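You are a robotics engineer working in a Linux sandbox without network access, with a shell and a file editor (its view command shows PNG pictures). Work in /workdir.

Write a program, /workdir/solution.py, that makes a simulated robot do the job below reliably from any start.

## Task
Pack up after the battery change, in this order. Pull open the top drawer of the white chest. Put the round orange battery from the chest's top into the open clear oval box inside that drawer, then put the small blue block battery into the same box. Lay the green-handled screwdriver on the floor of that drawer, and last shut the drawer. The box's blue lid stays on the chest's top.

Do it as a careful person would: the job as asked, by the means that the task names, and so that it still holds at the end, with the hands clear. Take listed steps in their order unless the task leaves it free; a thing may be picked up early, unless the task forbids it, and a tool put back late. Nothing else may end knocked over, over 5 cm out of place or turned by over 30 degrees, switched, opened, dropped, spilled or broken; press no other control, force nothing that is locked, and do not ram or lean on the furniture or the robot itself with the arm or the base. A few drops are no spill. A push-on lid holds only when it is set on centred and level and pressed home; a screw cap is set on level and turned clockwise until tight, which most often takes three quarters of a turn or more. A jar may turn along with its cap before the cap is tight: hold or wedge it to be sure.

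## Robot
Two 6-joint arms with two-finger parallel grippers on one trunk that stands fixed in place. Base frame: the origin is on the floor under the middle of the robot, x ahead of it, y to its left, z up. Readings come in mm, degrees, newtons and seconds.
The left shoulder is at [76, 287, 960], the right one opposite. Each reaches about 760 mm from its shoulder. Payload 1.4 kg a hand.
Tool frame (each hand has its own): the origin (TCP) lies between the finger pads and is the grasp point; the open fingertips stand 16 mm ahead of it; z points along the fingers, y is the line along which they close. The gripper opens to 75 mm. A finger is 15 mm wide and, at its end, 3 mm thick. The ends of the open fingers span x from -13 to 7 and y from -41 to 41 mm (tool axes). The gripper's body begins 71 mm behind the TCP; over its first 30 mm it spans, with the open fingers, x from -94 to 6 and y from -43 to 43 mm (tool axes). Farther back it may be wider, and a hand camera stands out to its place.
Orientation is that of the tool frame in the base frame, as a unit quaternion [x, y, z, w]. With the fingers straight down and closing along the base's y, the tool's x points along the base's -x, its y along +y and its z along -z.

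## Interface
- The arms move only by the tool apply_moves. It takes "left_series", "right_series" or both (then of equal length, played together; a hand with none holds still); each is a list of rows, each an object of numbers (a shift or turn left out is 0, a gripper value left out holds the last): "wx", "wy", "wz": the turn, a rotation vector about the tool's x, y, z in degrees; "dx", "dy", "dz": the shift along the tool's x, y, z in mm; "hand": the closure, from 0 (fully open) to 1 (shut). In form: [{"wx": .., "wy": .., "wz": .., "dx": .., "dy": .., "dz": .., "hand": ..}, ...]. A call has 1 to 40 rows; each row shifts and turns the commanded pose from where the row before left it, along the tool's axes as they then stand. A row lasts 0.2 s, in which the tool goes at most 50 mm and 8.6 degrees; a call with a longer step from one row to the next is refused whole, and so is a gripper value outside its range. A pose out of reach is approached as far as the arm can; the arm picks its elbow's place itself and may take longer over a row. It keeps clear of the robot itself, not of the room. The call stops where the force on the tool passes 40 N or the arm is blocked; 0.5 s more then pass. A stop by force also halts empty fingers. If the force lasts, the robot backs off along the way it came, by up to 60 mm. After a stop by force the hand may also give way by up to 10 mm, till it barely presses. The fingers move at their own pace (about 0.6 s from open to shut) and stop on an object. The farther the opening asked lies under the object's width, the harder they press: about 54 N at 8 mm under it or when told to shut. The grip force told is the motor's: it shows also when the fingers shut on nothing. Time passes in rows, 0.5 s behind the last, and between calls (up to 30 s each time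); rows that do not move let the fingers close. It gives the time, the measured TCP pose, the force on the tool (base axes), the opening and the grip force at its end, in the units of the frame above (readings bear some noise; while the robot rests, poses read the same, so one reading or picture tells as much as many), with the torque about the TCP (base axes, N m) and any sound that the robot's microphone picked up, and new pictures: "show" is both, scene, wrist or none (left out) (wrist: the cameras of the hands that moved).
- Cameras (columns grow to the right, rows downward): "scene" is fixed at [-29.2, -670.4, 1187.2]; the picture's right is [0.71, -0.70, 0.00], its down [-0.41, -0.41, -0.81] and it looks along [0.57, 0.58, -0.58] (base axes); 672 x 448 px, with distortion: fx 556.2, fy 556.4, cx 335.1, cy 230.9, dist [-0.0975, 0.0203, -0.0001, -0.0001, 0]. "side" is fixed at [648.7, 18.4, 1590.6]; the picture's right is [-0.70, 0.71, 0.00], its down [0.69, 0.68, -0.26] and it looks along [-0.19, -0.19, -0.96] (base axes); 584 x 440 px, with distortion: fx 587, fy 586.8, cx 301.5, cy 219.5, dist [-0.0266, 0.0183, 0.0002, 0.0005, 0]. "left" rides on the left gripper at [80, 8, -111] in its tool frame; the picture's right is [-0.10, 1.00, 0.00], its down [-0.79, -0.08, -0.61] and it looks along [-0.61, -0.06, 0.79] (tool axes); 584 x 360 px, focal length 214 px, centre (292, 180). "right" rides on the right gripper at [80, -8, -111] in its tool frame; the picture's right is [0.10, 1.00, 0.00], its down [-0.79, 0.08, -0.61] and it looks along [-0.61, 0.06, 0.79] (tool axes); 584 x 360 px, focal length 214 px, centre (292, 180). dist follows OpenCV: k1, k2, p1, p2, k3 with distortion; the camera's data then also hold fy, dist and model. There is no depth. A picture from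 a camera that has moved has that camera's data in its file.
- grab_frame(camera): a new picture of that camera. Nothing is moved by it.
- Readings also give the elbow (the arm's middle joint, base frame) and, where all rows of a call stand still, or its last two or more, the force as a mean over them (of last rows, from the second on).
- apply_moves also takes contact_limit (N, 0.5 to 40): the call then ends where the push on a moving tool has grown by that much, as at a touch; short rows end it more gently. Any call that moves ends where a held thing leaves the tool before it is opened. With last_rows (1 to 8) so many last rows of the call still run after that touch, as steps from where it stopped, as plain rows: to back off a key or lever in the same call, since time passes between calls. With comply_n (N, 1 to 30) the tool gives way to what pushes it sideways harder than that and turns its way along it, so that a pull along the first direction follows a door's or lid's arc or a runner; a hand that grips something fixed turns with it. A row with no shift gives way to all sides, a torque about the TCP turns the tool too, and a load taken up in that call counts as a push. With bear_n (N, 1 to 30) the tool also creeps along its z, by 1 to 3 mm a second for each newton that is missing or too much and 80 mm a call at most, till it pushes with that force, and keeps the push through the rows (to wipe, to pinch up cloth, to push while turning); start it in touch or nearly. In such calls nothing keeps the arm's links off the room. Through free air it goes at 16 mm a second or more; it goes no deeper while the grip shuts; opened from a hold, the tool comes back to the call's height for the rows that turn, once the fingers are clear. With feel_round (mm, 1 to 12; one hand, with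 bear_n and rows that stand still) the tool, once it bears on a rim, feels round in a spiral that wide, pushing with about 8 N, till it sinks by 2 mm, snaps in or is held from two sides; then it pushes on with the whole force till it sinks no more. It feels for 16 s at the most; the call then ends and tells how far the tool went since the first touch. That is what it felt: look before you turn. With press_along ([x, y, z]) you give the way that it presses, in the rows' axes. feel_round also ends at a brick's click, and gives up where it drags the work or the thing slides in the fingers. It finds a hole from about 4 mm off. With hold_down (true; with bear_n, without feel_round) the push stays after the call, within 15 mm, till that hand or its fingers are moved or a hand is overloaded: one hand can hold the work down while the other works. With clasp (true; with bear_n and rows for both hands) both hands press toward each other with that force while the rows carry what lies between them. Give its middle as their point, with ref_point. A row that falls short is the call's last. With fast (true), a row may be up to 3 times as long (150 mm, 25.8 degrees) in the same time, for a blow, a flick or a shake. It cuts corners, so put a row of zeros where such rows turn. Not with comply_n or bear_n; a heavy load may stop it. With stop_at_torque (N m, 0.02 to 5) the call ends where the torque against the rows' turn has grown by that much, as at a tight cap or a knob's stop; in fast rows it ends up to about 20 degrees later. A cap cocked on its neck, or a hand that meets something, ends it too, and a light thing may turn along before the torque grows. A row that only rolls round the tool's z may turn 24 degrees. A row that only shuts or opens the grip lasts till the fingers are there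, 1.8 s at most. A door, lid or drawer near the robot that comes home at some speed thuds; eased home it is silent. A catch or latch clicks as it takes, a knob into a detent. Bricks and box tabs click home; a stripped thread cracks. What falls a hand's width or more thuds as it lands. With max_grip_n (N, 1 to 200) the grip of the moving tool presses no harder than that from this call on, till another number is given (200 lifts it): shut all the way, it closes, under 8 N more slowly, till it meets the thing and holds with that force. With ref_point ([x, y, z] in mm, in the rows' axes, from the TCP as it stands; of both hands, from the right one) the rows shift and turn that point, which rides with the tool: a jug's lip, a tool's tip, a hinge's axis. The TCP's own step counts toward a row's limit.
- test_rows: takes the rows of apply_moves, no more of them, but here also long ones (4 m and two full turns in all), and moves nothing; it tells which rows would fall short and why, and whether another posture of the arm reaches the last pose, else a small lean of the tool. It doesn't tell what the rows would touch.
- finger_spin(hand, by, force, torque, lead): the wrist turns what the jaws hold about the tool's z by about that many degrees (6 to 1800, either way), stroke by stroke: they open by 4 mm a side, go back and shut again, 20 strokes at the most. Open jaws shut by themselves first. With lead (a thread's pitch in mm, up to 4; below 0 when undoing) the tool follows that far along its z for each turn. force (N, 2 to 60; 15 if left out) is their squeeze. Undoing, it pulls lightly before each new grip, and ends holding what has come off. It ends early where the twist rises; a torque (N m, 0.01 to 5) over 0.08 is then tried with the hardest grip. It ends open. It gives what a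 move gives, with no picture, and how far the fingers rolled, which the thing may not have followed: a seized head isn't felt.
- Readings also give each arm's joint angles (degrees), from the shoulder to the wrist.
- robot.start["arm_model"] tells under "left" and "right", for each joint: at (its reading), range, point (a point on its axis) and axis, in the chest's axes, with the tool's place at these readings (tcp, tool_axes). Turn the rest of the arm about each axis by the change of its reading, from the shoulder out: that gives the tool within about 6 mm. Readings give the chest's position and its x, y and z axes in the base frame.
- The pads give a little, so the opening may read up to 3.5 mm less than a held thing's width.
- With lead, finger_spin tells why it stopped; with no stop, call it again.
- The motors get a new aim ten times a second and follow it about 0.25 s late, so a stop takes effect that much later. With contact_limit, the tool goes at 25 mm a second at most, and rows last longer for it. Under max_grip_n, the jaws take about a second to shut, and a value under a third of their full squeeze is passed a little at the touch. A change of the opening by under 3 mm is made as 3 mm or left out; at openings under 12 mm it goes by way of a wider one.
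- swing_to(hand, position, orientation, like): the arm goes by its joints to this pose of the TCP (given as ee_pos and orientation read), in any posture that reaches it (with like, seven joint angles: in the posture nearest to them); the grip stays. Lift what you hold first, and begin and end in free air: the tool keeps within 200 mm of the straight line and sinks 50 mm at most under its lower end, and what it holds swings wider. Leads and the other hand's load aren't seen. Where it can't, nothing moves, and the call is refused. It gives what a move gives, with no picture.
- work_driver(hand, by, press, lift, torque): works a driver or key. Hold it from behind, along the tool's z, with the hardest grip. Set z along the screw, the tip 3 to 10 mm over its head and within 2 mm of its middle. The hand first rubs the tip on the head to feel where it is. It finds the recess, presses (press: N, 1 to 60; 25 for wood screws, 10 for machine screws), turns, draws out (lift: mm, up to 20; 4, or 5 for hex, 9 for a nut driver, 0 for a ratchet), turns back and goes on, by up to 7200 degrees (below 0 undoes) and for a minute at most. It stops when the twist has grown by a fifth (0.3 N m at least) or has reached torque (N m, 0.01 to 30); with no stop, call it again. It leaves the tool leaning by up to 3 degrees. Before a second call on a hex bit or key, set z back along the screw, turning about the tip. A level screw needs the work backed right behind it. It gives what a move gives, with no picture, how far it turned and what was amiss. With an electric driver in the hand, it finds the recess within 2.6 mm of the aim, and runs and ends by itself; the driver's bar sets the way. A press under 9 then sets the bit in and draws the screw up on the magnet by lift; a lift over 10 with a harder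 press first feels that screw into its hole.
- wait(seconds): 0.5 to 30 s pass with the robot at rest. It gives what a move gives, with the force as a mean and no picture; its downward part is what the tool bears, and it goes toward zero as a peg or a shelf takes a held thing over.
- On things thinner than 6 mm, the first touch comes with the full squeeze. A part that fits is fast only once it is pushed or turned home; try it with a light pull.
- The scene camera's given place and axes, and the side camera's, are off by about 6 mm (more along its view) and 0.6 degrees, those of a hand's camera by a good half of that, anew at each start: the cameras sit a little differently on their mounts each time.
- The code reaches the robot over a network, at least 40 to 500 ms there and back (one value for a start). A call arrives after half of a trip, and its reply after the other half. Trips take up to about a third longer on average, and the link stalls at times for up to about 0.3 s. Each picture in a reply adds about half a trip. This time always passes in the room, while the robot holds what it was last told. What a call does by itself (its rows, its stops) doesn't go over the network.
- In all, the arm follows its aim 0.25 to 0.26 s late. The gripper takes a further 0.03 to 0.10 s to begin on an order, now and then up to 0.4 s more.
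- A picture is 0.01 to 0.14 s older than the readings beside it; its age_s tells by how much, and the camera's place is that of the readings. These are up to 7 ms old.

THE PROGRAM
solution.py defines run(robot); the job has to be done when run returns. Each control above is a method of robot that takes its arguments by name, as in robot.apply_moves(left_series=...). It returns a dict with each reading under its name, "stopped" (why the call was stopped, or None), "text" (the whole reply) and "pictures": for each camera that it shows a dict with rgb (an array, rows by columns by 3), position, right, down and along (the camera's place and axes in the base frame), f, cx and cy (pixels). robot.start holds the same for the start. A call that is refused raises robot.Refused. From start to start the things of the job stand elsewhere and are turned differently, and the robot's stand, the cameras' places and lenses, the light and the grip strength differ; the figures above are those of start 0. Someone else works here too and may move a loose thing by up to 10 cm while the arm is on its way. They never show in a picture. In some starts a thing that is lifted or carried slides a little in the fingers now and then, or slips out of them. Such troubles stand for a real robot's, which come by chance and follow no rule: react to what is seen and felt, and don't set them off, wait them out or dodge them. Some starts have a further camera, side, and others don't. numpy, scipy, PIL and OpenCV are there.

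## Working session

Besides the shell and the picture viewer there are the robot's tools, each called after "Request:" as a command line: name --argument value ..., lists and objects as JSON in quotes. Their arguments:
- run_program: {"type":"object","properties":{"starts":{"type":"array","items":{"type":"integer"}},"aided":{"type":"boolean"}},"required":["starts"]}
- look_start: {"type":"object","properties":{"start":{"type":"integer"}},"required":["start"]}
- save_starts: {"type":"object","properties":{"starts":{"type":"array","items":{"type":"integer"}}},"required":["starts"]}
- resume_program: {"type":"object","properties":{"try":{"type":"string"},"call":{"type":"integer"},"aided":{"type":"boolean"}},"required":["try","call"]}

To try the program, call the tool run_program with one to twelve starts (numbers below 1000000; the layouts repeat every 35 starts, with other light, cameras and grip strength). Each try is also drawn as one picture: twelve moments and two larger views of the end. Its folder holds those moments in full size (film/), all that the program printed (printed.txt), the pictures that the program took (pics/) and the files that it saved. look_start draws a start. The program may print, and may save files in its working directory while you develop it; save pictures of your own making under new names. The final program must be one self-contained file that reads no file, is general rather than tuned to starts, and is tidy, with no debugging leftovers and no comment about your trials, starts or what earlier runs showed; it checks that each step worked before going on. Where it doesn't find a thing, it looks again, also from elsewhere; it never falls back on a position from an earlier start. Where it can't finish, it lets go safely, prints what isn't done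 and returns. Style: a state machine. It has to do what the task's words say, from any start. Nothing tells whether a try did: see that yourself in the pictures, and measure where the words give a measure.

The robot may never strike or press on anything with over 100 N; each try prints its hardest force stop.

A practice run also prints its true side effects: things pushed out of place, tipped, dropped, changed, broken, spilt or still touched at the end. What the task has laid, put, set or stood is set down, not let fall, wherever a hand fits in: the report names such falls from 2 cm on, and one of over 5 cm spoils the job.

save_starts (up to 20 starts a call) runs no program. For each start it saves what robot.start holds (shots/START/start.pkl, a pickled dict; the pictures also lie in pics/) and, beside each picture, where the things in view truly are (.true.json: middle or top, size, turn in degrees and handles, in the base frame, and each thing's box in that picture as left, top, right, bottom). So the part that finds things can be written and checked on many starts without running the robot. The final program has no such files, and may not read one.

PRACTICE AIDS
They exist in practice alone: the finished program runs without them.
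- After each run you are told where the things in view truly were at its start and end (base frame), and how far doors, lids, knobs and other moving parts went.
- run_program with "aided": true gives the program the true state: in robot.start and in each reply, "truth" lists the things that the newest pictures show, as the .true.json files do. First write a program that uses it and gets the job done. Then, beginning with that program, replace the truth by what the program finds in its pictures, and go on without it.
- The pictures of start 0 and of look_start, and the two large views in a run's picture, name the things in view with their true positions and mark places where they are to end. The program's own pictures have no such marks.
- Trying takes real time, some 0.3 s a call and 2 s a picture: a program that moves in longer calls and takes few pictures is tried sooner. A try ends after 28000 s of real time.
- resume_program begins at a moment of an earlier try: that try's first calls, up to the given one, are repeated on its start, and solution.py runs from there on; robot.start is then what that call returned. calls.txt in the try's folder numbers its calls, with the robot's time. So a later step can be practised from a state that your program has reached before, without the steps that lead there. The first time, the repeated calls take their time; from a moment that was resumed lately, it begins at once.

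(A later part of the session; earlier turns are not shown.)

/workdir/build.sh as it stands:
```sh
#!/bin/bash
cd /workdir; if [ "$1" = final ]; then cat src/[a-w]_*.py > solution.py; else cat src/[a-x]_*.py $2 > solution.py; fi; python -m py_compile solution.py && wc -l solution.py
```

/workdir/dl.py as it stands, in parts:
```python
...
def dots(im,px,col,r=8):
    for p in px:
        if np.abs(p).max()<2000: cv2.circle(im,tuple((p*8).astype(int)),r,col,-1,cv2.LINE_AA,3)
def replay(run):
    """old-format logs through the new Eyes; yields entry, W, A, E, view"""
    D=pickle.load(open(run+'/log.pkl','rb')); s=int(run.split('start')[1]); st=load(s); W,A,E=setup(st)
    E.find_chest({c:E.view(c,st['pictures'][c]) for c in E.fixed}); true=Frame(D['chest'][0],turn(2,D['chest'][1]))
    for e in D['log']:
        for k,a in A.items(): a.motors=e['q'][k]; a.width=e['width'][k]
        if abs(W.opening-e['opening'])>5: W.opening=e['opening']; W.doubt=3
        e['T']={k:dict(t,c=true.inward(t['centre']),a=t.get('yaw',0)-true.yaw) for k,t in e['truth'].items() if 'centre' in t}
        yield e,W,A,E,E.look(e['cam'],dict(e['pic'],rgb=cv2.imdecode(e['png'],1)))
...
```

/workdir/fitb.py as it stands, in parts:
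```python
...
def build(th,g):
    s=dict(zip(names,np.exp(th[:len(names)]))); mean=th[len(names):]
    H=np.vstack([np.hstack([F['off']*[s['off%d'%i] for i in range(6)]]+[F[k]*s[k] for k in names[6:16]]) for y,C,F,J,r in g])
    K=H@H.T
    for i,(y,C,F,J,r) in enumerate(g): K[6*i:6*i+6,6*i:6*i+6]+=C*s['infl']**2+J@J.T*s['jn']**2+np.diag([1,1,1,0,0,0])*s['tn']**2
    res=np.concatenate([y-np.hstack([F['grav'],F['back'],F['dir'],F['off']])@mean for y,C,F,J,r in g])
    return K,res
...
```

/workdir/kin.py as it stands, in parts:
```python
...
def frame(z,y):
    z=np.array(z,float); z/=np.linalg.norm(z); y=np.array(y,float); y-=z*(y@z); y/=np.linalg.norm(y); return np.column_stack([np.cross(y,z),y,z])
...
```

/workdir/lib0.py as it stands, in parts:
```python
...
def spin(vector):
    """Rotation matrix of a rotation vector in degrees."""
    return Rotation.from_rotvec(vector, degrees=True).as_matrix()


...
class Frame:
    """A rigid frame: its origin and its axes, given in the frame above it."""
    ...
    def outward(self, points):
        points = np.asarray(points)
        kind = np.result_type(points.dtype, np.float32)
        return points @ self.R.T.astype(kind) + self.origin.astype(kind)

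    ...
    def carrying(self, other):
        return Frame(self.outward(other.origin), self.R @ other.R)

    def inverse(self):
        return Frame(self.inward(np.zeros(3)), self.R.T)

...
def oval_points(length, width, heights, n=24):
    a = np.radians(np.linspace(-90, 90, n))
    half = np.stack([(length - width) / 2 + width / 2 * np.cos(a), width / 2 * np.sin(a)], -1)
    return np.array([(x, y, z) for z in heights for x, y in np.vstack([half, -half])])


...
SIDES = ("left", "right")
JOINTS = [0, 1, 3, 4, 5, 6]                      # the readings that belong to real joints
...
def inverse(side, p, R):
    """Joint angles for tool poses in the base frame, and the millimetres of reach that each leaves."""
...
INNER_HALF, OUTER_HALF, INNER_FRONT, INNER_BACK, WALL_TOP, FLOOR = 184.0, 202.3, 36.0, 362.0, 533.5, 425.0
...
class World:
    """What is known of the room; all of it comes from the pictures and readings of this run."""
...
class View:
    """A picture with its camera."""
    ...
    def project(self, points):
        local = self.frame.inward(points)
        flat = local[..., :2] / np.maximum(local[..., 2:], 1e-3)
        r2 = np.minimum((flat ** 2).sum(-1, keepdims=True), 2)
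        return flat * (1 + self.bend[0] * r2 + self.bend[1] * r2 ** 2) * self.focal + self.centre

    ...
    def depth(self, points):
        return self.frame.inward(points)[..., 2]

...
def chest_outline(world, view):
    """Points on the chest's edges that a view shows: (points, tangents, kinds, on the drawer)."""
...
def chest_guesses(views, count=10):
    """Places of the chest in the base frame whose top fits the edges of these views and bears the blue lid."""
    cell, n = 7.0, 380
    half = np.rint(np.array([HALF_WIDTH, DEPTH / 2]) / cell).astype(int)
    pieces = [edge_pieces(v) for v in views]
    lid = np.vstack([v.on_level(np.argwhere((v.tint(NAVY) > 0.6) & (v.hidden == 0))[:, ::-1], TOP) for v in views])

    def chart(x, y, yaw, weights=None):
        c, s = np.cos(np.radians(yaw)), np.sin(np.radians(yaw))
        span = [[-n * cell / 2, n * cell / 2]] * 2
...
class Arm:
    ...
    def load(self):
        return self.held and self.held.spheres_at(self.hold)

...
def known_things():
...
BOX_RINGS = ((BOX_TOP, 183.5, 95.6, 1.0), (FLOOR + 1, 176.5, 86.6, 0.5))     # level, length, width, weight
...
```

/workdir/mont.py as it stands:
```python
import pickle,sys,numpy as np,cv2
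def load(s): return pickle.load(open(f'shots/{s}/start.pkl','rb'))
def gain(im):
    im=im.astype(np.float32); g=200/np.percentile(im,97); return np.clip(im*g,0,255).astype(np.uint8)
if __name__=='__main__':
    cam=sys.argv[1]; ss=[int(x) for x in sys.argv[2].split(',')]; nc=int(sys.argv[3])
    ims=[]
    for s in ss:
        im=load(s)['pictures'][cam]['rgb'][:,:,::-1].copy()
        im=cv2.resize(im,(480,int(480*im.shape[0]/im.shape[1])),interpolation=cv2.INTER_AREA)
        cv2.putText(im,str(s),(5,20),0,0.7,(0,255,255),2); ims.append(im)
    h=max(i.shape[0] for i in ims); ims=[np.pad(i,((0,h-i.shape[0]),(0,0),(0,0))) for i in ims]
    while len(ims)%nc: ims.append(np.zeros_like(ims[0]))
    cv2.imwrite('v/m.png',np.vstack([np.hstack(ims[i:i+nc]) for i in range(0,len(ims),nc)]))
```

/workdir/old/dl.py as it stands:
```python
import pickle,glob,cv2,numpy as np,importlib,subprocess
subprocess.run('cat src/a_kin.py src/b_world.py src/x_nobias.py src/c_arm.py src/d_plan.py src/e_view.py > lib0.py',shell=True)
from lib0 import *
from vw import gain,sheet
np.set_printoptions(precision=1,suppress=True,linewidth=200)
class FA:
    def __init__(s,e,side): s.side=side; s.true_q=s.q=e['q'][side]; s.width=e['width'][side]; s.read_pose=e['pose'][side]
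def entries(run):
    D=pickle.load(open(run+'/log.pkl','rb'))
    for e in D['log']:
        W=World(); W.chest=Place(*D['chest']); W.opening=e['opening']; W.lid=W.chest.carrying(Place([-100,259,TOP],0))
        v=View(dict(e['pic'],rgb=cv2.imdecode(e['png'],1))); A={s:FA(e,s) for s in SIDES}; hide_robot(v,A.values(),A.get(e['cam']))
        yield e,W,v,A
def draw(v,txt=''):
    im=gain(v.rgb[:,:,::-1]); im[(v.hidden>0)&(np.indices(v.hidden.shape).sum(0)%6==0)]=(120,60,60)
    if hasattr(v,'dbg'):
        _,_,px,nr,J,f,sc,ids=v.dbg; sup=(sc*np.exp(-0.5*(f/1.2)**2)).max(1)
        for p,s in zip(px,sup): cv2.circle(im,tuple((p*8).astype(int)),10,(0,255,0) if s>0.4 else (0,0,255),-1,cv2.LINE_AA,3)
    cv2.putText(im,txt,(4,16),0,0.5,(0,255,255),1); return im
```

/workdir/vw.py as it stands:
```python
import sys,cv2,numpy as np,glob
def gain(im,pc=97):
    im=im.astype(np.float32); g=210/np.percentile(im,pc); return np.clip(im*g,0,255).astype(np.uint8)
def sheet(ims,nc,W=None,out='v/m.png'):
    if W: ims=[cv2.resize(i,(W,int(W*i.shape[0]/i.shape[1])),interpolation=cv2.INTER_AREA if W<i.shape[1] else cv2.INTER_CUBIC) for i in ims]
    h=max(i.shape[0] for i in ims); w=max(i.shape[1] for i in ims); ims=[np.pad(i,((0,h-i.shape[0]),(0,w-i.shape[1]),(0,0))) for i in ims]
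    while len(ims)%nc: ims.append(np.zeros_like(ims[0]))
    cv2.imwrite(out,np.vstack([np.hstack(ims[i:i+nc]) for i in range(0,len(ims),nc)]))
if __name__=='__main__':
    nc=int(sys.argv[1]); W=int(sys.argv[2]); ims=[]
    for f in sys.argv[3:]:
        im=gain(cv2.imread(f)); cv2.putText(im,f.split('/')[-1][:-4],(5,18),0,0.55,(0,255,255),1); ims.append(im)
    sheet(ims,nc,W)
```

```bash
cd /workdir && cut -c1-190 runs/011_start10/printed.txt | head -150
```

```text
[0] find_chest orange battery cpu 1
[2] survey orange battery cpu 3
   look 3 scene sure 0.76 open 0.0  orange [ -0.6 138.7 609.9] 167 ±4.4; blue b [ 95.8  46.2 611.7] 168 ±4.6; screwd [146.  221.2 611.8] 111 ±4.9;
   look 4 side sure 0.64 open 0.0  orange [ -1.9 139.9 609.9] 167 ±2.2; blue b [ 93.1  47.8 611.7] 180 ±2.2; screwd [146.1 221.1 611.8] 111 ±2.3;
   look 6 left sure 0.63 open 0.0 doubt 8.5 orange [ -1.9 139.9 609.9] 167 ±2.2; blue b [ 93.1  47.8 611.7] 180 ±2.2; screwd [146.1 221.1 611.8] 111 ±2.3;
   look 8 left sure 0.56 open 0.0 doubt 5.4 orange [ -1.9 139.9 609.9] 167 ±2.2; blue b [ 93.1  47.8 611.7] 180 ±2.2; screwd [146.1 221.1 611.8] 111 ±2.3;
   look 11 right sure 0.88 open 0.0 doubt 5.4 orange [ -1.  140.4 609.9] 168 ±2.5; blue b [ 93.1  47.8 611.7] 180 ±2.2; screwd [146.5 222.  611.8] 112 ±2.4;
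   look 13 right sure 0.94 open 0.0 doubt 4.3 orange [ -1.2 141.6 609.9] 166 ±2.4; blue b [ 93.1  47.8 611.7] 180 ±2.2; screwd [146.5 222.5 611.8] 112 ±2.6;
[13] open_drawer orange battery cpu 4
   stroke left (46, np.float64(0.0), [-0.64, 0.44, -0.63], np.float64(296.0))
   stroke right (312, np.float64(25.0), [-0.77, 0.27, -0.58], np.float64(118.42027734112628))
   grip 15 30 -> 30.4 tool [ 292.4 -567.3 1042. ]
   look 17 left sure 0.87 open 0.0 doubt 3.3
   trim 21 [-0.1  2.1  0.5] at [ 19.  -45.3 509.6]
   look 22 left sure 0.83 open 0.0 doubt 2.9
   trim 25 [ 1.2  0.9 -0.2] at [  1. -33. 492.]
   grip 26 0 -> 9.9 tool [  2.  -32.2 491.8]
   urge 28 [0, np.float64(-5.315664564428403), 0] True tool [   4.  -327.6  491.6] F [ 1.5 -3.5  0.2]
   grip 30 30 -> 30.0 tool [   4.  -326.2  491.9]
   look 32 left sure 0.88 open 294.0 doubt 3.8
   look 33 scene sure 0.86 open 292.3  orange [ -1.2 141.6 609.9] 166 ±2.4; blue b [ 93.1  47.8 611.7] 180 ±2.2; screwd [146.5 222.5 611.8] 112 ±2.6;
   look 34 side sure 0.86 open 291.3  orange [ -1.6 139.7 609.9] 168 ±2.2; blue b [ 93.8  47.6 611.7] 179 ±2.2; screwd [146.4 221.5 611.8] 112 ±2.3;
[34] find_the_box orange battery cpu 5
   look 35 scene sure 0.87 open 291.4  orange [ -1.6 139.7 609.9] 168 ±2.2; blue b [ 93.8  47.6 611.7] 179 ±2.2; screwd [146.4 221.5 611.8] 112 ±2.3;
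   look 36 side sure 0.87 open 291.2  orange [ -1.8 139.7 609.9] 168 ±2.2; blue b [ 93.9  47.5 611.7] -179 ±2.2; screwd [146.4 221.3 611.8] 111 ±2.3;
   look 39 right sure 0.92 open 291.2 doubt 3.6 orange [ -1.4 140.  609.9] 168 ±2.8;
   look 41 right sure 0.82 open 291.0 doubt 3.5 orange [ -1.3 140.8 609.9] 168 ±3.6; blue b [ 93.5  49.1 611.7] -178 ±3.0; screwd [146.4 221.3 611.8] 111 ±2.3;
   look 43 right sure 0.84 open 291.1 doubt 2.8
   box [  12.  -102.2  425. ] 170.1 score 122 rival 59
[43] choose_grasp orange battery cpu 7
   look 44 scene sure 0.82 open 291.1  orange [ -0.9 139.6 609.9] 168 ±4.4; blue b [ 93.5  49.1 611.7] -178 ±3.0;
   grasp right cost 6 [-38.7  -0.1  -0.2  -0.1   1.7] p [  6.3 138.  618.9] fall 0 ('axis', 1, 'total', 15, '')
[44] pick orange battery cpu 40
   grip 45 38 -> 38.0 tool [ 154.8 -104.9  826.5]
   look 48 right sure 0.93 open 291.1 doubt 2.5 orange [ -3.2 139.7 609.9] 168 ±3.1; blue b [ 93.5  49.1 611.7] -178 ±3.0;
    plan_grasp right cost 6 [-38.7  -0.    0.3   0.    1.7] p [  4.1 138.1 618.8] fall 0
   look 50 right sure 0.90 open 291.1 doubt 2.4 orange [ -3.2 139.7 609.9] 168 ±4.0;
    plan_grasp right cost 6 [-38.7  -0.    0.3   0.    1.7] p [  4.1 138.1 618.8] fall 0
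   trim 54 [ 4.8 -0.3 -1.4] at [  8.2 137.2 628. ]
   trim 55 [ 0.7 -0.2  0.2] at [  4.1 138.1 618.8]
   grip 56 0 -> 12.9 tool [  3.8 138.4 619.7]
[57] deliver orange battery cpu 41
   look 58 right sure 0.91 open 291.0 doubt 2.3 blue b [ 93.5  49.1 611.7] -178 ±3.0;
   hold [-0.3  0.  11.7] -> [ 1.1  0.  12.5] turn 2.2 agree 0.36
   look 61 right sure 0.91 open 291.0 doubt 2.6
   hold [-0.3  0.  11.7] -> [ 1.5  0.  10.9] turn 1.9 agree 0.91
    plan_into_box right cost 13 [ 180.    25.3 -179.1    7.9    6.     0.7    0.9] p [   6.5 -106.7  459.2] fall 15
   trim 66 [ 5.   2.2 -2.7] at [  26.2 -106.7  564.1]
   trim 70 [-2.  -1.4  1.2] at [  14.4 -106.7  501.2]
   trim 74 [-1.  -2.3 -0.2] at [   6.5 -106.7  459.2]
   grip 75 20 -> 19.8 tool [   6.7 -108.3  458.3]
   look 77 right sure 0.91 open 291.0 doubt 2.4 orange [   1.5 -104.8  431.9] -180 ±2.1;
[77] choose_grasp blue battery cpu 43
   look 78 scene sure 0.84 open 291.1 
   look 79 side sure 0.86 open 291.0  blue b [ 93.7  47.7 611.7] 178 ±2.2; screwd [146.4 221.3 611.8] 111 ±2.3;
   grasp right cost 6 [-38.   -0.   -0.7   0.1   1.9] p [101.1  47.6 618.9] fall 0 ('axis', 1, 'total', 33, '')
[79] pick blue battery cpu 89
   grip 80 50 -> 49.8 tool [  34.2 -103.   562.2]
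   look 83 right sure 0.88 open 290.9 doubt 2.5 blue b [ 90.4  45.9 611.7] -176 ±3.6;
    plan_grasp right cost 8 [-38.5  -0.    3.3   0.1   1.8] p [ 98.   45.9 618.9] fall 0
   look 85 right sure 0.86 open 290.9 doubt 2.4 blue b [ 90.4  45.9 611.7] -176 ±4.0;
    plan_grasp right cost 6 [-38.5  -0.    3.3   0.    1.8] p [ 97.9  45.9 618.9] fall 0
   trim 89 [ 4.3  2.1 -0.7] at [102.1  45.9 627.9]
   trim 93 [-0.6  0.1  0.9] at [ 97.9  45.9 618.9]
   grip 94 0 -> 25.7 tool [ 96.5  46.8 619.8]
[95] deliver blue battery cpu 90
   look 96 right sure 0.89 open 290.9 doubt 2.3
   hold [-1.4  0.  10.3] -> [ 2.4  0.  15.1] turn 13.2 agree 0.84
   look 99 right sure 0.93 open 291.0 doubt 2.5 orange [   1.6 -104.3  431.9] -180 ±2.2;
   hold [ 2.4  0.  15.1] -> [ 1.6  0.  15.7] turn -1.5 agree 0.89
    plan_into_box right cost 28 [-159.    17.4  179.9  -20.5   12.8    2.2    0.2] p [  32.8 -116.5  475.4] fall 24
   trim 104 [ 0.4  1.  -0. ] at [  52.5 -109.   575.2]
   trim 108 [ 1.5  0.9 -1.4] at [  40.7 -113.5  515.4]
   trim 112 [ 1.3 -1.7  0.2] at [  32.8 -116.5  475.4]
   grip 113 32 -> 31.4 tool [  33.8 -117.5  475.8]
   look 115 right sure 0.93 open 291.1 doubt 2.4 orange [  1.1 -73.  431.9] 175 ±2.2; blue b [  27.7 -119.7  433.7] -177 ±2.4;
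[115] choose_grasp screwdriver cpu 92
   look 116 scene sure 0.84 open 291.1  orange [  1.1 -73.  431.9] 175 ±2.2;
   look 117 side sure 0.87 open 291.0  screwd [146.3 221.3 611.8] 111 ±2.3;
   grasp right cost 0 [  0.6  -0.1  -0.1 -12.    1.2] p [143.8 228.  619.1] fall 0 ('axis', 1, 'total', 63, 'relay')
[117] pick screwdriver cpu 118
   grip 118 42 -> 41.6 tool [  58.9 -107.   572.1]
   look 121 right sure 0.91 open 291.0 doubt 2.1 screwd [146.  221.9 611.8] 112 ±1.5;
    plan_grasp right cost 0 [  0.5  -0.1   0.9 -12.1   1.2] p [143.2 228.6 619.1] fall 0
   look 123 right sure 0.93 open 291.0 doubt 2.0 screwd [146.  222.7 611.8] 112 ±1.4;
    plan_grasp right cost 0 [  0.6  -0.1   0.6 -12.    1.1] p [143.3 229.4 619.1] fall 0
   trim 127 [ 1.5 -1.6  0.5] at [143.3 229.4 629.1]
   trim 131 [-0.2 -0.3  0.1] at [143.3 229.4 619.1]
   grip 132 0 -> 17.2 tool [143.3 229.1 619. ]
[133] deliver screwdriver cpu 119
   look 134 right sure 0.95 open 291.0 doubt 1.9
   hold [7.1 0.  7.4] -> [ 7.2  0.  10. ] turn 4.1 agree 0.99
   look 137 right sure 0.79 open 291.0 doubt 1.8 blue b [  27.7 -119.7  433.7] -177 ±2.4;
   hold [ 7.2  0.  10. ] -> [ 6.8  0.  11.1] turn -0.4 agree 0.99
    plan_lay right cost 5 [160.2  55.6 121.   -0.    0. ] p [157.   60.9 623.5] fall 0
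   trim 139 [ 0.5 -0.9  0.3] at [157.   60.9 668.5]
   trim 141 [-1.  -0.2 -0.4] at [157.   60.9 641.5]
   trim 142 [ 0.8  0.5 -0.4] at [157.   60.9 623.5]
   grip 143 30 -> 30.0 tool [157.6  61.8 623.1]
   look 145 right sure 0.81 open 291.0 doubt 1.6 blue b [  27.7 -119.7  433.7] -177 ±2.4; screwd [162.1  55.8 611.8] 121 ±1.5;
[145] choose_grasp screwdriver cpu 120
   look 146 scene sure 0.85 open 291.0  orange [  1.1 -73.  431.9] 175 ±2.2; screwd [162.1  55.8 611.8] 121 ±1.5;
   grasp left cost 6 [-38.2  -0.    1.3 -12.    0.9] p [159.6  59.7 618.9] fall 0 ('axis', 1, 'total', 23, '')
[146] pick screwdriver cpu 149
   grip 148 42 -> 41.9 tool [ 286.8 -566.2 1041.8]
   look 151 left sure 0.81 open 291.0 doubt 2.1 screwd [160.5  55.7 611.8] 121 ±2.1;
    plan_grasp left cost 6 [-38.2  -0.    1.3 -12.    0.9] p [158.   59.6 618.9] fall 0
   look 153 left sure 0.82 open 291.0 doubt 1.8 screwd [160.1  56.1 611.8] 121 ±2.4;
    plan_grasp left cost 6 [-38.2  -0.    1.2 -12.    0.9] p [157.6  60.  618.9] fall 0
   trim 155 [-0.3  0.6  0.9] at [159.1  57.3 628.4]
   trim 159 [-1.6  2.9  2.4] at [157.6  60.  618.9]
   grip 160 0 -> 17.2 tool [156.9  63.4 621.3]
[161] deliver screwdriver cpu 151
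   look 162 left sure 0.81 open 291.0 doubt 1.8
   hold [8.  0.  2.8] -> [16.6  0.  -0.2] turn 8.3 agree 0.94
   look 165 left sure 0.78 open 291.2 doubt 2.0
   hold [16.6  0.  -0.2] -> [16.9  0.   1.2] turn 3.1 agree 0.97
    plan_lay left cost 20 [   9.3 -207.  -180.    -0.4    0. ] p [  -0.8 -206.9  447.7] fall 0
   trim 170 [ 0.7 -1.  -0. ] at [  -0.7 -206.9  570.7]
   trim 174 [-2.2  1.1  0.9] at [  -0.7 -206.9  496.9]
   trim 178 [-5.3  3.   4.1] at [  -0.8 -206.9  447.7]
   grip 179 30 -> 30.0 tool [   5.  -210.6  442.3]
   look 181 left sure 0.75 open 291.2 doubt 1.9
[181] choose_grasp screwdriver cpu 152
   look 182 scene sure 0.83 open 291.2 
   look 183 side sure 0.86 open 291.1  orange [  4.9 -72.3 431.9] 175 ±2.4; blue b [  38.8 -117.7  433.7] 179 ±2.4;
   look 185 left sure 0.89 open 291.0 doubt 1.7 screwd [   6.1 -206.   433.8] 180 ±1.8;
[185] shut_drawer  cpu 152
   stroke left (45, np.float64(0.0), [-0.64, 0.44, -0.63], np.float64(0.0))
   stroke right None
   grip 186 30 -> 30.0 tool [  11.9 -198.6  591.2]
   look 189 left sure 0.90 open 291.1 doubt 2.3
   trim 192 [ 0.5  0.  -0.3] at [  19.  -336.4  509.6]
   look 193 left sure 0.86 open 291.1 doubt 2.1
   trim 195 [-1.1 -1.1 -0.7] at [   1.  -324.1  492. ]
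   grip 196 0 -> 9.9 tool [   0.2 -324.4  491.2]
   grip 199 30 -> 29.7 tool [  0.4 -30.8 491.2]
   look 201 left sure 0.86 open 0.0 doubt 2.2
   look 202 scene sure 0.86 open 0.0 
   look 203 side sure 0.63 open 0.0 
[203] finish  cpu 155
Both batteries are in the box, the screwdriver is in the drawer, and the drawer is shut.
lag [[-0.4, -0.58, -0.34, -0.61, -0.37, -0.56], [0.26, 0.44, 0.48, 0.48, 0.38, 0.16]] [[-0.24, -0.46, -0.26, -0.33, -0.25, -0.19], [0.27, 0.63, 0.37, 0.18, 0.37, 0.37]] cpu 154.6095024
```

View /workdir/runs/011_start10/film.png

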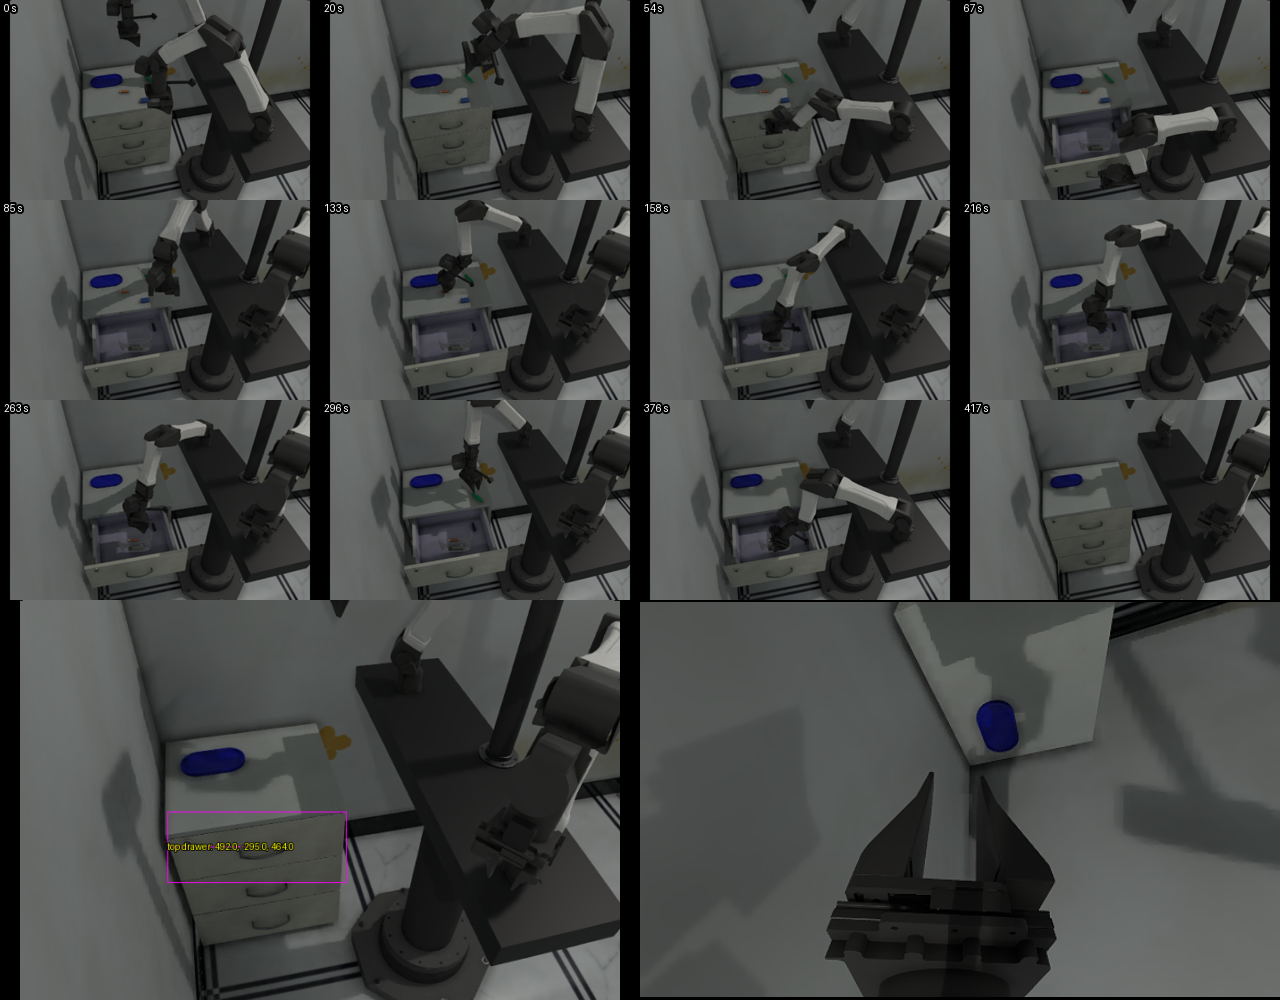

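```bash
cd /workdir && sed -n 60,80p runs/011_start10/calls.txt | cut -c1-150; cat > solution.py <<'E'
def run(robot):
    robot.apply_moves(right_series=[{"hand":0.7}])
    robot.wait(seconds=2)
E
```

```text
60 140.8 s apply_moves
61 140.9 s grab_frame
62 142.1 s wait
63 143.6 s apply_moves
64 144.6 s apply_moves
65 145.6 s apply_moves
66 146.4 s apply_moves
67 149.6 s apply_moves
68 150.4 s apply_moves
69 151.4 s apply_moves
70 152.2 s apply_moves
71 155.2 s apply_moves
72 156.0 s apply_moves
73 156.8 s apply_moves
74 158.2 s apply_moves
75 159.9 s apply_moves
76 162.3 s apply_moves
77 162.4 s grab_frame
78 162.6 s grab_frame
79 162.9 s grab_frame
80 193.9 s apply_moves
```

Request:
resume_program --try "011_start10" --call 66 --aided true

```text
start 10: the program ran to its end; ended at 150 s after 2 calls; force stops 0; side effects: none; picture: runs/012_start10/film.png
truly, at the start (base frame, mm): top drawer middle [492.0, -296.0, 464.0], slid to 0.0 (shut 0.0, open 300.0); zinc-carbon battery middle [498.0, -294.0, 610.0], turned -12.0 degrees; block battery middle [396.0, -200.0, 612.0], turned -90.0 degrees; cross-head screwdriver middle [361.0, -418.0, 612.0], turned -68.0 degrees; blue box lid middle [590.0, -410.0, 608.0], turned 180.0 degrees
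truly, at the end (base frame, mm): top drawer middle [492.0, -2.0, 464.0], slid to 293.2 (shut 0.0, open 300.0); zinc-carbon battery middle [480.0, -46.0, 435.0], turned -169.0 degrees; oval box middle [480.0, -50.0, 474.0], turned 171.0 degrees; block battery middle [396.0, -200.0, 612.0], turned -90.0 degrees; cross-head screwdriver middle [361.0, -418.0, 612.0], turned -68.0 degrees; top drawer inside top [492.0, -61.0, 425.0], turned 180.0 degrees; stubby flat screwdriver middle [361.0, -167.0, 434.0], turned -88.0 degrees; drawer lock middle [682.0, 117.0, 561.0], turned to -0.0 degrees (shut 0.0, open 90.0); locking bar middle [706.0, -197.0, 350.0], slid to -0.0 (shut 0.0, open 4.0); middle drawer middle [492.0, -298.0, 287.0], slid to 0.0 (shut 0.0, open 300.0); blue box lid middle [590.0, -410.0, 608.0], turned 180.0 degrees
truly, parts that move: top drawer slides from 0 (shut) to 300 (open) mm: 0 at the start, 0 to 293.2 on the way, 293.2 at the end; drawer lock turns from 0 (shut) to 90 (open) degrees: -0 at the start, -0 to -0 on the way, -0 at the end; middle drawer slides from 0 (shut) to 300 (open) mm: 0 at the start, 0 to 0 on the way, 0 at the end; bottom drawer slides from 0 (shut) to 300 (open) mm: 0 at the start, 0 to 0 on the way, 0 at the end; locking bar slides from 0 (shut) to 4 (open) mm: -0 at the start, -0 to -0 on the way, -0 at the end
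```

```bash
cd /workdir && cat > solution.py <<'E'
def run(robot):
    robot.apply_moves(left_series=[{"hand":0.5}])
    robot.wait(seconds=2)
E
```

```text
(no output)
```

Request:
resume_program --try "011_start10" --call 174 --aided true

```text
start 10: the program ran to its end; ended at 369 s after 2 calls; force stops 0; side effects: driver green was dropped, not set down; cross-head screwdriver was let fall 6 cm into its place; picture: runs/013_start10/film.png
truly, at the start (base frame, mm): top drawer middle [492.0, -296.0, 464.0], slid to 0.0 (shut 0.0, open 300.0); zinc-carbon battery middle [498.0, -294.0, 610.0], turned -12.0 degrees; block battery middle [396.0, -200.0, 612.0], turned -90.0 degrees; cross-head screwdriver middle [361.0, -418.0, 612.0], turned -68.0 degrees; blue box lid middle [590.0, -410.0, 608.0], turned 180.0 degrees
truly, at the end (base frame, mm): top drawer middle [492.0, -2.0, 464.0], slid to 293.2 (shut 0.0, open 300.0); zinc-carbon battery middle [491.0, -81.0, 435.0], turned -3.0 degrees; oval box middle [479.0, -51.0, 474.0], turned 171.0 degrees; block battery middle [454.0, -36.0, 437.0], turned -86.0 degrees; cross-head screwdriver middle [533.0, 54.0, 434.0], turned -3.0 degrees; drawer lock middle [682.0, 117.0, 561.0], turned to -0.0 degrees (shut 0.0, open 90.0); stubby flat screwdriver middle [361.0, -167.0, 434.0], turned -88.0 degrees; locking bar middle [706.0, -197.0, 350.0], slid to -0.0 (shut 0.0, open 4.0); middle drawer middle [492.0, -298.0, 287.0], slid to 0.0 (shut 0.0, open 300.0)
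truly, parts that move: top drawer slides from 0 (shut) to 300 (open) mm: 0 at the start, 0 to 293.2 on the way, 293.2 at the end; drawer lock turns from 0 (shut) to 90 (open) degrees: -0 at the start, -0 to -0 on the way, -0 at the end; locking bar slides from 0 (shut) to 4 (open) mm: -0 at the start, -0 to -0 on the way, -0 at the end; middle drawer slides from 0 (shut) to 300 (open) mm: 0 at the start, 0 to 0 on the way, 0 at the end
```

```bash
cd /workdir
cat > aims.py <<'E'
from dl import *
np.set_printoptions(precision=2,suppress=True,linewidth=200,formatter={'float':lambda x:f'{x:6.2f}'})
def aims(run):
    C=pickle.load(open(run+'/rec.pkl','rb'))['calls']; r=C[0][2]
    rd=lambda r,s: Frame(r[s+'_ee_pos'],Rotation.from_quat(r[s+'_orientation']).as_matrix())
    cmd={s:rd(r,s) for s in SIDES}; out=[]; last=None
    for k,(n,kw,r) in enumerate(C[1:],1):
        if n=='grab_frame': continue
        for s in SIDES:
            if s+'_series' in kw: last=s
        s=last
        for row in kw.get(s+'_series',[]):
            cmd[s]=cmd[s].carrying(Frame([row.get(x,0) for x in ('dx','dy','dz')],spin([row.get(x,0) for x in ('wx','wy','wz')])))
        if r['stopped'] or 'out of reach' in r['text']: cmd[s]=rd(r,s)
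        out.append((k,n,s,len(kw.get(s+'_series',[])),r['t'],inverse(s,cmd[s].origin,cmd[s].R)[0],np.array(r[s+'_joint angles'])[JOINTS],np.array(r[s+'_wrist_force']),'contact_limit' in kw))
    return out
if __name__=='__main__':
    a,b=int(sys.argv[2]),int(sys.argv[3]); prev=None
    for k,n,s,rows,t,aim,m,F,cl in aims(sys.argv[1]):
        if a<=k<=b and prev is not None: print(k,n[:4],s[0],f'{rows:2d}','c' if cl else ' ',f'{t:6.1f}','daim',aim-prev[0],'dq',m-prev[1],'lead',aim-m)
        prev=aim,m
E
export OMP_NUM_THREADS=1; python aims.py runs/011_start10 47 76; python aims.py runs/011_start10 163 180
```

```text
47 appl r  1 c  123.0 daim [  0.59  -0.35  -1.08   0.66  -0.98   0.08] dq [  0.40   0.00  -0.70   0.10  -0.80   0.30] lead [ -0.04   0.34  -0.55   0.41   0.01   0.22]
49 appl r  3 c  125.9 daim [ -1.46   7.90  -6.48  -2.03   0.49  -1.49] dq [ -1.40   7.60  -6.60  -1.40   0.30  -1.20] lead [ -0.10   0.64  -0.43  -0.22   0.20  -0.08]
51 appl r  1 c  127.7 daim [ -0.28   1.72  -1.52  -0.26  -0.92   0.41] dq [ -0.20   1.50  -1.70   0.00  -0.40   0.30] lead [ -0.18   0.87  -0.24  -0.49  -0.32   0.03]
52 appl r  1    128.5 daim [  0.51   0.15   1.02  -0.16   0.82  -0.58] dq [  0.30   0.20   0.80  -0.20   0.30  -0.40] lead [  0.03   0.82  -0.02  -0.45   0.20  -0.15]
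53 appl r  3    129.7 daim [ -0.48  -1.43  -0.97  -0.00  -0.77   0.00] dq [ -0.30   0.00  -0.60  -0.30  -0.50   0.00] lead [ -0.15  -0.61  -0.39  -0.15  -0.07  -0.15]
54 appl r  2    130.7 daim [  0.48  -0.05   0.97   0.67   0.77  -0.00] dq [  0.30  -0.10   0.80   0.20   0.50   0.00] lead [  0.03  -0.56  -0.22   0.32   0.20  -0.15]
55 appl r  4 c  132.2 daim [ -0.69   3.51  -3.04  -0.64  -0.93  -0.04] dq [ -0.40   2.10  -2.60   0.10  -0.50   0.00] lead [ -0.26   0.85  -0.66  -0.41  -0.23  -0.18]
56 appl r  1    133.2 daim [  0.00   0.00   0.00   0.00   0.00   0.00] dq [  0.00   0.00   0.00  -0.30   0.20   0.00] lead [ -0.26   0.85  -0.66  -0.11  -0.43  -0.18]
57 appl r  5    134.8 daim [  1.50 -12.46  10.44   2.39   1.43   1.29] dq [  1.10 -11.10  10.00   2.00   0.50   0.90] lead [  0.13  -0.52  -0.22   0.28   0.50   0.20]
59 wait r  0    136.3 daim [  0.00   0.00   0.00   0.00   0.00   0.00] dq [  0.00   0.00   0.00   0.00   0.00   0.00] lead [  0.13  -0.52  -0.22   0.28   0.50   0.20]
60 appl r 17    140.8 daim [ 29.58  29.24 -47.95  36.36   2.09  17.19] dq [ 29.80  27.90 -47.50  36.30   2.90  17.20] lead [ -0.08   0.82  -0.67   0.33  -0.31   0.19]
62 wait r  0    142.1 daim [  0.00   0.00   0.00   0.00   0.00   0.00] dq [  0.00   0.00   0.00   0.00   0.00   0.00] lead [ -0.08   0.82  -0.67   0.33  -0.31   0.19]
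63 appl r  1 c  143.6 daim [ -0.60   0.06  -1.32   0.05   0.82   0.37] dq [ -0.50   0.20  -1.30   0.10   0.10   0.30] lead [ -0.18   0.68  -0.69   0.29   0.40   0.26]
64 appl r  2    144.6 daim [  0.51  -1.30  -0.13  -0.00  -0.00   0.00] dq [  0.30  -0.10  -0.30   0.00   0.00   0.30] lead [  0.03  -0.53  -0.52   0.29   0.40  -0.04]
65 appl r  2    145.6 daim [ -0.48  -0.00   1.15  -0.00   0.00  -0.57] dq [ -0.20  -0.10   0.90   0.10   0.10  -0.20] lead [ -0.25  -0.43  -0.27   0.19   0.30  -0.41]
66 appl r  1    146.4 daim [  0.48   1.23  -0.73   0.00   0.00  -0.00] dq [  0.20   0.10   0.10  -0.30   0.00   0.00] lead [  0.03   0.70  -1.10   0.49   0.30  -0.41]
67 appl r  5 c  149.6 daim [ -1.27  15.00 -17.29   1.88  -1.06  -0.76] dq [ -1.00  14.70 -17.30   1.90  -0.80  -0.90] lead [ -0.25   1.00  -1.09   0.47   0.05  -0.27]
68 appl r  1    150.4 daim [  0.51   0.21  -0.50   0.20   0.46  -0.00] dq [  0.30   0.40  -1.00   0.40   0.20   0.00] lead [ -0.04   0.81  -0.59   0.27   0.30  -0.27]
69 appl r  2    151.4 daim [ -0.48  -1.52   1.52  -0.75   0.26   0.00] dq [ -0.30  -0.20   1.90  -1.00   0.00   0.00] lead [ -0.22  -0.51  -0.97   0.52   0.56  -0.27]
70 appl r  1    152.2 daim [  0.48   0.00  -1.40   0.80   0.26   0.00] dq [  0.20   0.10  -2.00   1.10   0.50   0.00] lead [  0.06  -0.60  -0.37   0.22   0.31  -0.27]
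71 appl r  8 c  155.2 daim [ -1.00  14.37 -18.46   5.39  -1.14  -0.48] dq [ -0.60  12.20 -16.40   4.10  -0.40  -0.20] lead [ -0.34   1.57  -2.42   1.50  -0.43  -0.55]
72 appl r  1    156.0 daim [ -0.00   0.60  -0.60   0.60   0.00  -0.21] dq [  0.00   0.50  -0.80   0.70  -0.30  -0.20] lead [ -0.34   1.67  -2.23   1.40  -0.13  -0.55]
73 appl r  1    156.8 daim [  0.00  -0.00   0.00  -0.00   0.76  -0.00] dq [ -0.10   0.50  -0.90   0.80   0.20  -0.10] lead [ -0.24   1.17  -1.32   0.60   0.43  -0.45]
74 appl r  4    158.2 daim [  0.51  -1.90   0.00  -1.15  -0.00   0.00] dq [  0.30   0.00  -0.50  -0.60   0.10  -0.10] lead [ -0.03  -0.73  -0.82   0.05   0.33  -0.35]
75 appl r  1    159.9 daim [  0.00   0.00   0.00   0.00   0.00   0.00] dq [  0.00   0.00   0.20   0.00   0.00   0.00] lead [ -0.03  -0.73  -1.02   0.05   0.33  -0.35]
76 appl r  9    162.3 daim [  1.29 -28.06  37.51  -7.07   0.48   2.01] dq [  1.10 -28.60  37.90  -7.90   0.30   1.30] lead [  0.15  -0.19  -1.41   0.88   0.50   0.36]
163 wait l  0    349.2 daim [  0.00   0.00   0.00   0.00   0.00   0.00] dq [  0.00   0.00   0.00   0.00   0.00   0.00] lead [  0.09  -1.06   0.12   0.05   0.28   0.07]
164 appl l 18    354.0 daim [-27.28  13.55  11.10 -27.00  23.41  24.50] dq [-26.90  12.00  10.70 -25.90  23.10  24.50] lead [ -0.29   0.48   0.52  -1.05   0.59   0.07]
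166 wait l  0    355.2 daim [  0.00   0.00   0.00   0.00   0.00   0.00] dq [  0.00   0.00   0.00   0.00   0.00   0.00] lead [ -0.29   0.48   0.52  -1.05   0.59   0.07]
167 appl l  2 c  356.8 daim [  1.58  -1.54   4.26  -5.86   2.63  -1.35] dq [  1.30  -0.10   4.60  -6.20   2.90  -0.90] lead [ -0.01  -0.95   0.18  -0.71   0.33  -0.38]
168 appl l  2    357.8 daim [ -0.29  -0.41  -1.04  -0.10   0.00   0.00] dq [ -0.30  -0.20  -0.50  -0.30   0.00  -0.20] lead [  0.01  -1.16  -0.36  -0.50   0.33  -0.18]
169 appl l  2    358.9 daim [  0.00  -0.19   0.99   1.07  -0.00   0.48] dq [  0.10  -0.20   0.30   0.40   0.00   0.20] lead [ -0.09  -1.15   0.32   0.17   0.33   0.11]
170 appl l  1    359.6 daim [ -0.09   0.00  -0.00  -0.91   0.00   0.00] dq [ -0.10  -0.10   0.20  -0.20   0.10   0.00] lead [ -0.08  -1.05   0.12  -0.54   0.23   0.11]
171 appl l  7 c  363.9 daim [  0.41  17.73 -16.70   0.65  -0.64  -0.01] dq [  0.30  16.20 -16.30   0.20  -0.30   0.20] lead [  0.03   0.48  -0.28  -0.09  -0.12  -0.11]
172 appl l  2    364.9 daim [ -0.46  -1.10   1.04  -0.52   0.63  -0.20] dq [ -0.30   0.00   0.70  -0.40   0.10  -0.10] lead [ -0.13  -0.62   0.06  -0.21   0.42  -0.21]
173 appl l  2    365.9 daim [  0.44  -0.14  -0.99  -0.12   0.11  -0.00] dq [  0.20   0.00  -0.90  -0.10   0.10  -0.10] lead [  0.11  -0.76  -0.03  -0.23   0.42  -0.11]
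174 appl l  1    366.7 daim [ -0.44  -0.14   0.64   0.00  -0.00   0.00] dq [ -0.20  -0.10   0.20   0.10   0.00   0.00] lead [ -0.13  -0.81   0.41  -0.33   0.42  -0.11]
175 appl l  8 c  369.7 daim [  0.49  13.37 -15.67   3.63  -0.05   0.14] dq [  0.30  11.70 -15.30   2.90   0.30   0.10] lead [  0.06   0.86   0.04   0.41   0.07  -0.07]
176 appl l  1    370.5 daim [ -0.46   0.22   0.81  -0.00  -0.64   0.00] dq [ -0.30   0.10   0.30  -0.50  -0.10   0.00] lead [ -0.10   0.98   0.56   0.90  -0.47  -0.06]
177 appl l  1    371.3 daim [  0.44   0.12   0.51   0.44  -0.18  -0.00] dq [  0.30   0.00   0.00  -0.10  -0.10   0.00] lead [  0.03   1.10   1.07   1.45  -0.55  -0.07]
178 appl l  1    372.1 daim [ -0.44   0.12   0.38   0.15  -0.00   0.00] dq [ -0.30   0.00   0.20  -0.30   0.00   0.00] lead [ -0.10   1.22   1.24   1.90  -0.55  -0.07]
179 appl l  1    373.1 daim [  0.00   0.00   0.00   0.00   0.00   0.00] dq [  0.10   0.50   0.30   1.90  -0.10  -0.10] lead [ -0.20   0.72   0.94   0.00  -0.45   0.03]
180 appl l 11    375.9 daim [ -0.09 -29.57  30.03  -3.30   0.10  -0.26] dq [ -0.20 -27.90  30.30  -3.10  -0.50   0.20] lead [ -0.09  -0.95   0.68  -0.20   0.16  -0.43]
```

```bash
cd /workdir && cat > rv.py <<'E'
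from dl import *
def rec(run):
    run=glob.glob(f'runs/{run}*')[0]; return pickle.load(open(run+'/rec.pkl','rb'))
def view_of(D,e):
    pic=dict(D['calls'][e['call']][2]['pictures'][e['cam']]); pic['rgb']=cv2.imdecode(pic['rgb'],1)
    v=View(pic,Frame(*e['frame']),e['white']); v.hidden=np.unpackbits(e['hidden'])[:v.hidden.size].reshape(v.hidden.shape); v.sure=e['sure']
    W=World(); W.opening=e['opening']; W.robot=Frame(*e['robot']); W.box=e['box'] and Frame(*e['box']); W.things=known_things()
    for k,f in e['things'].items(): W.things[k].place=Frame(*f)
    return v,W,pic
def draw(D,e,marks=True):
    v,W,pic=view_of(D,e); im=gain(pic['rgb'][:,:,::-1]).copy()
    if marks:
        P=chest_outline(W,v)[0]
        if len(P): dots(im,v.project(P),(0,255,0),5)
        if W.box is not None:
            for z,l,w,_ in BOX_RINGS: dots(im,v.project(W.box.outward(oval_points(l,w,(z-FLOOR,),10))),(0,200,255),6)
        for t in W.things.values():
            if t.place is not None and t.name!='blue lid' and v.depth(t.place.origin)>20: dots(im,v.project(t.place.outward(t.points[::2])),(255,0,255),4)
        if e['held']:
            t=[t for t in W.things.values() if t.name==e['held'][0]][0]; f=v.frame.carrying(Frame(*e['mount']).inverse()).carrying(Frame(*e['held'][1:]))
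            dots(im,v.project(f.outward(np.vstack([t.points[::2],t.spheres[-1:,:3]]))),(0,0,255),5)
    cv2.putText(im,f"{e['call']} {e['cam']}",(4,16),0,0.5,(0,255,255),1); return im
if __name__=='__main__':
    ims=[]
    for a in sys.argv[2:]:
        run,cs=a.split(':'); D=rec(run)
        for c in cs.split(','):
            ims+=[draw(D,e,not c.endswith('r')) for e in D['log'] if e['call']==int(c.rstrip('r'))]
    sheet(ims,int(sys.argv[1]))
E
export OMP_NUM_THREADS=1; python rv.py 2 011:58,61,96,162,165,181
```

```text
(no output)
```

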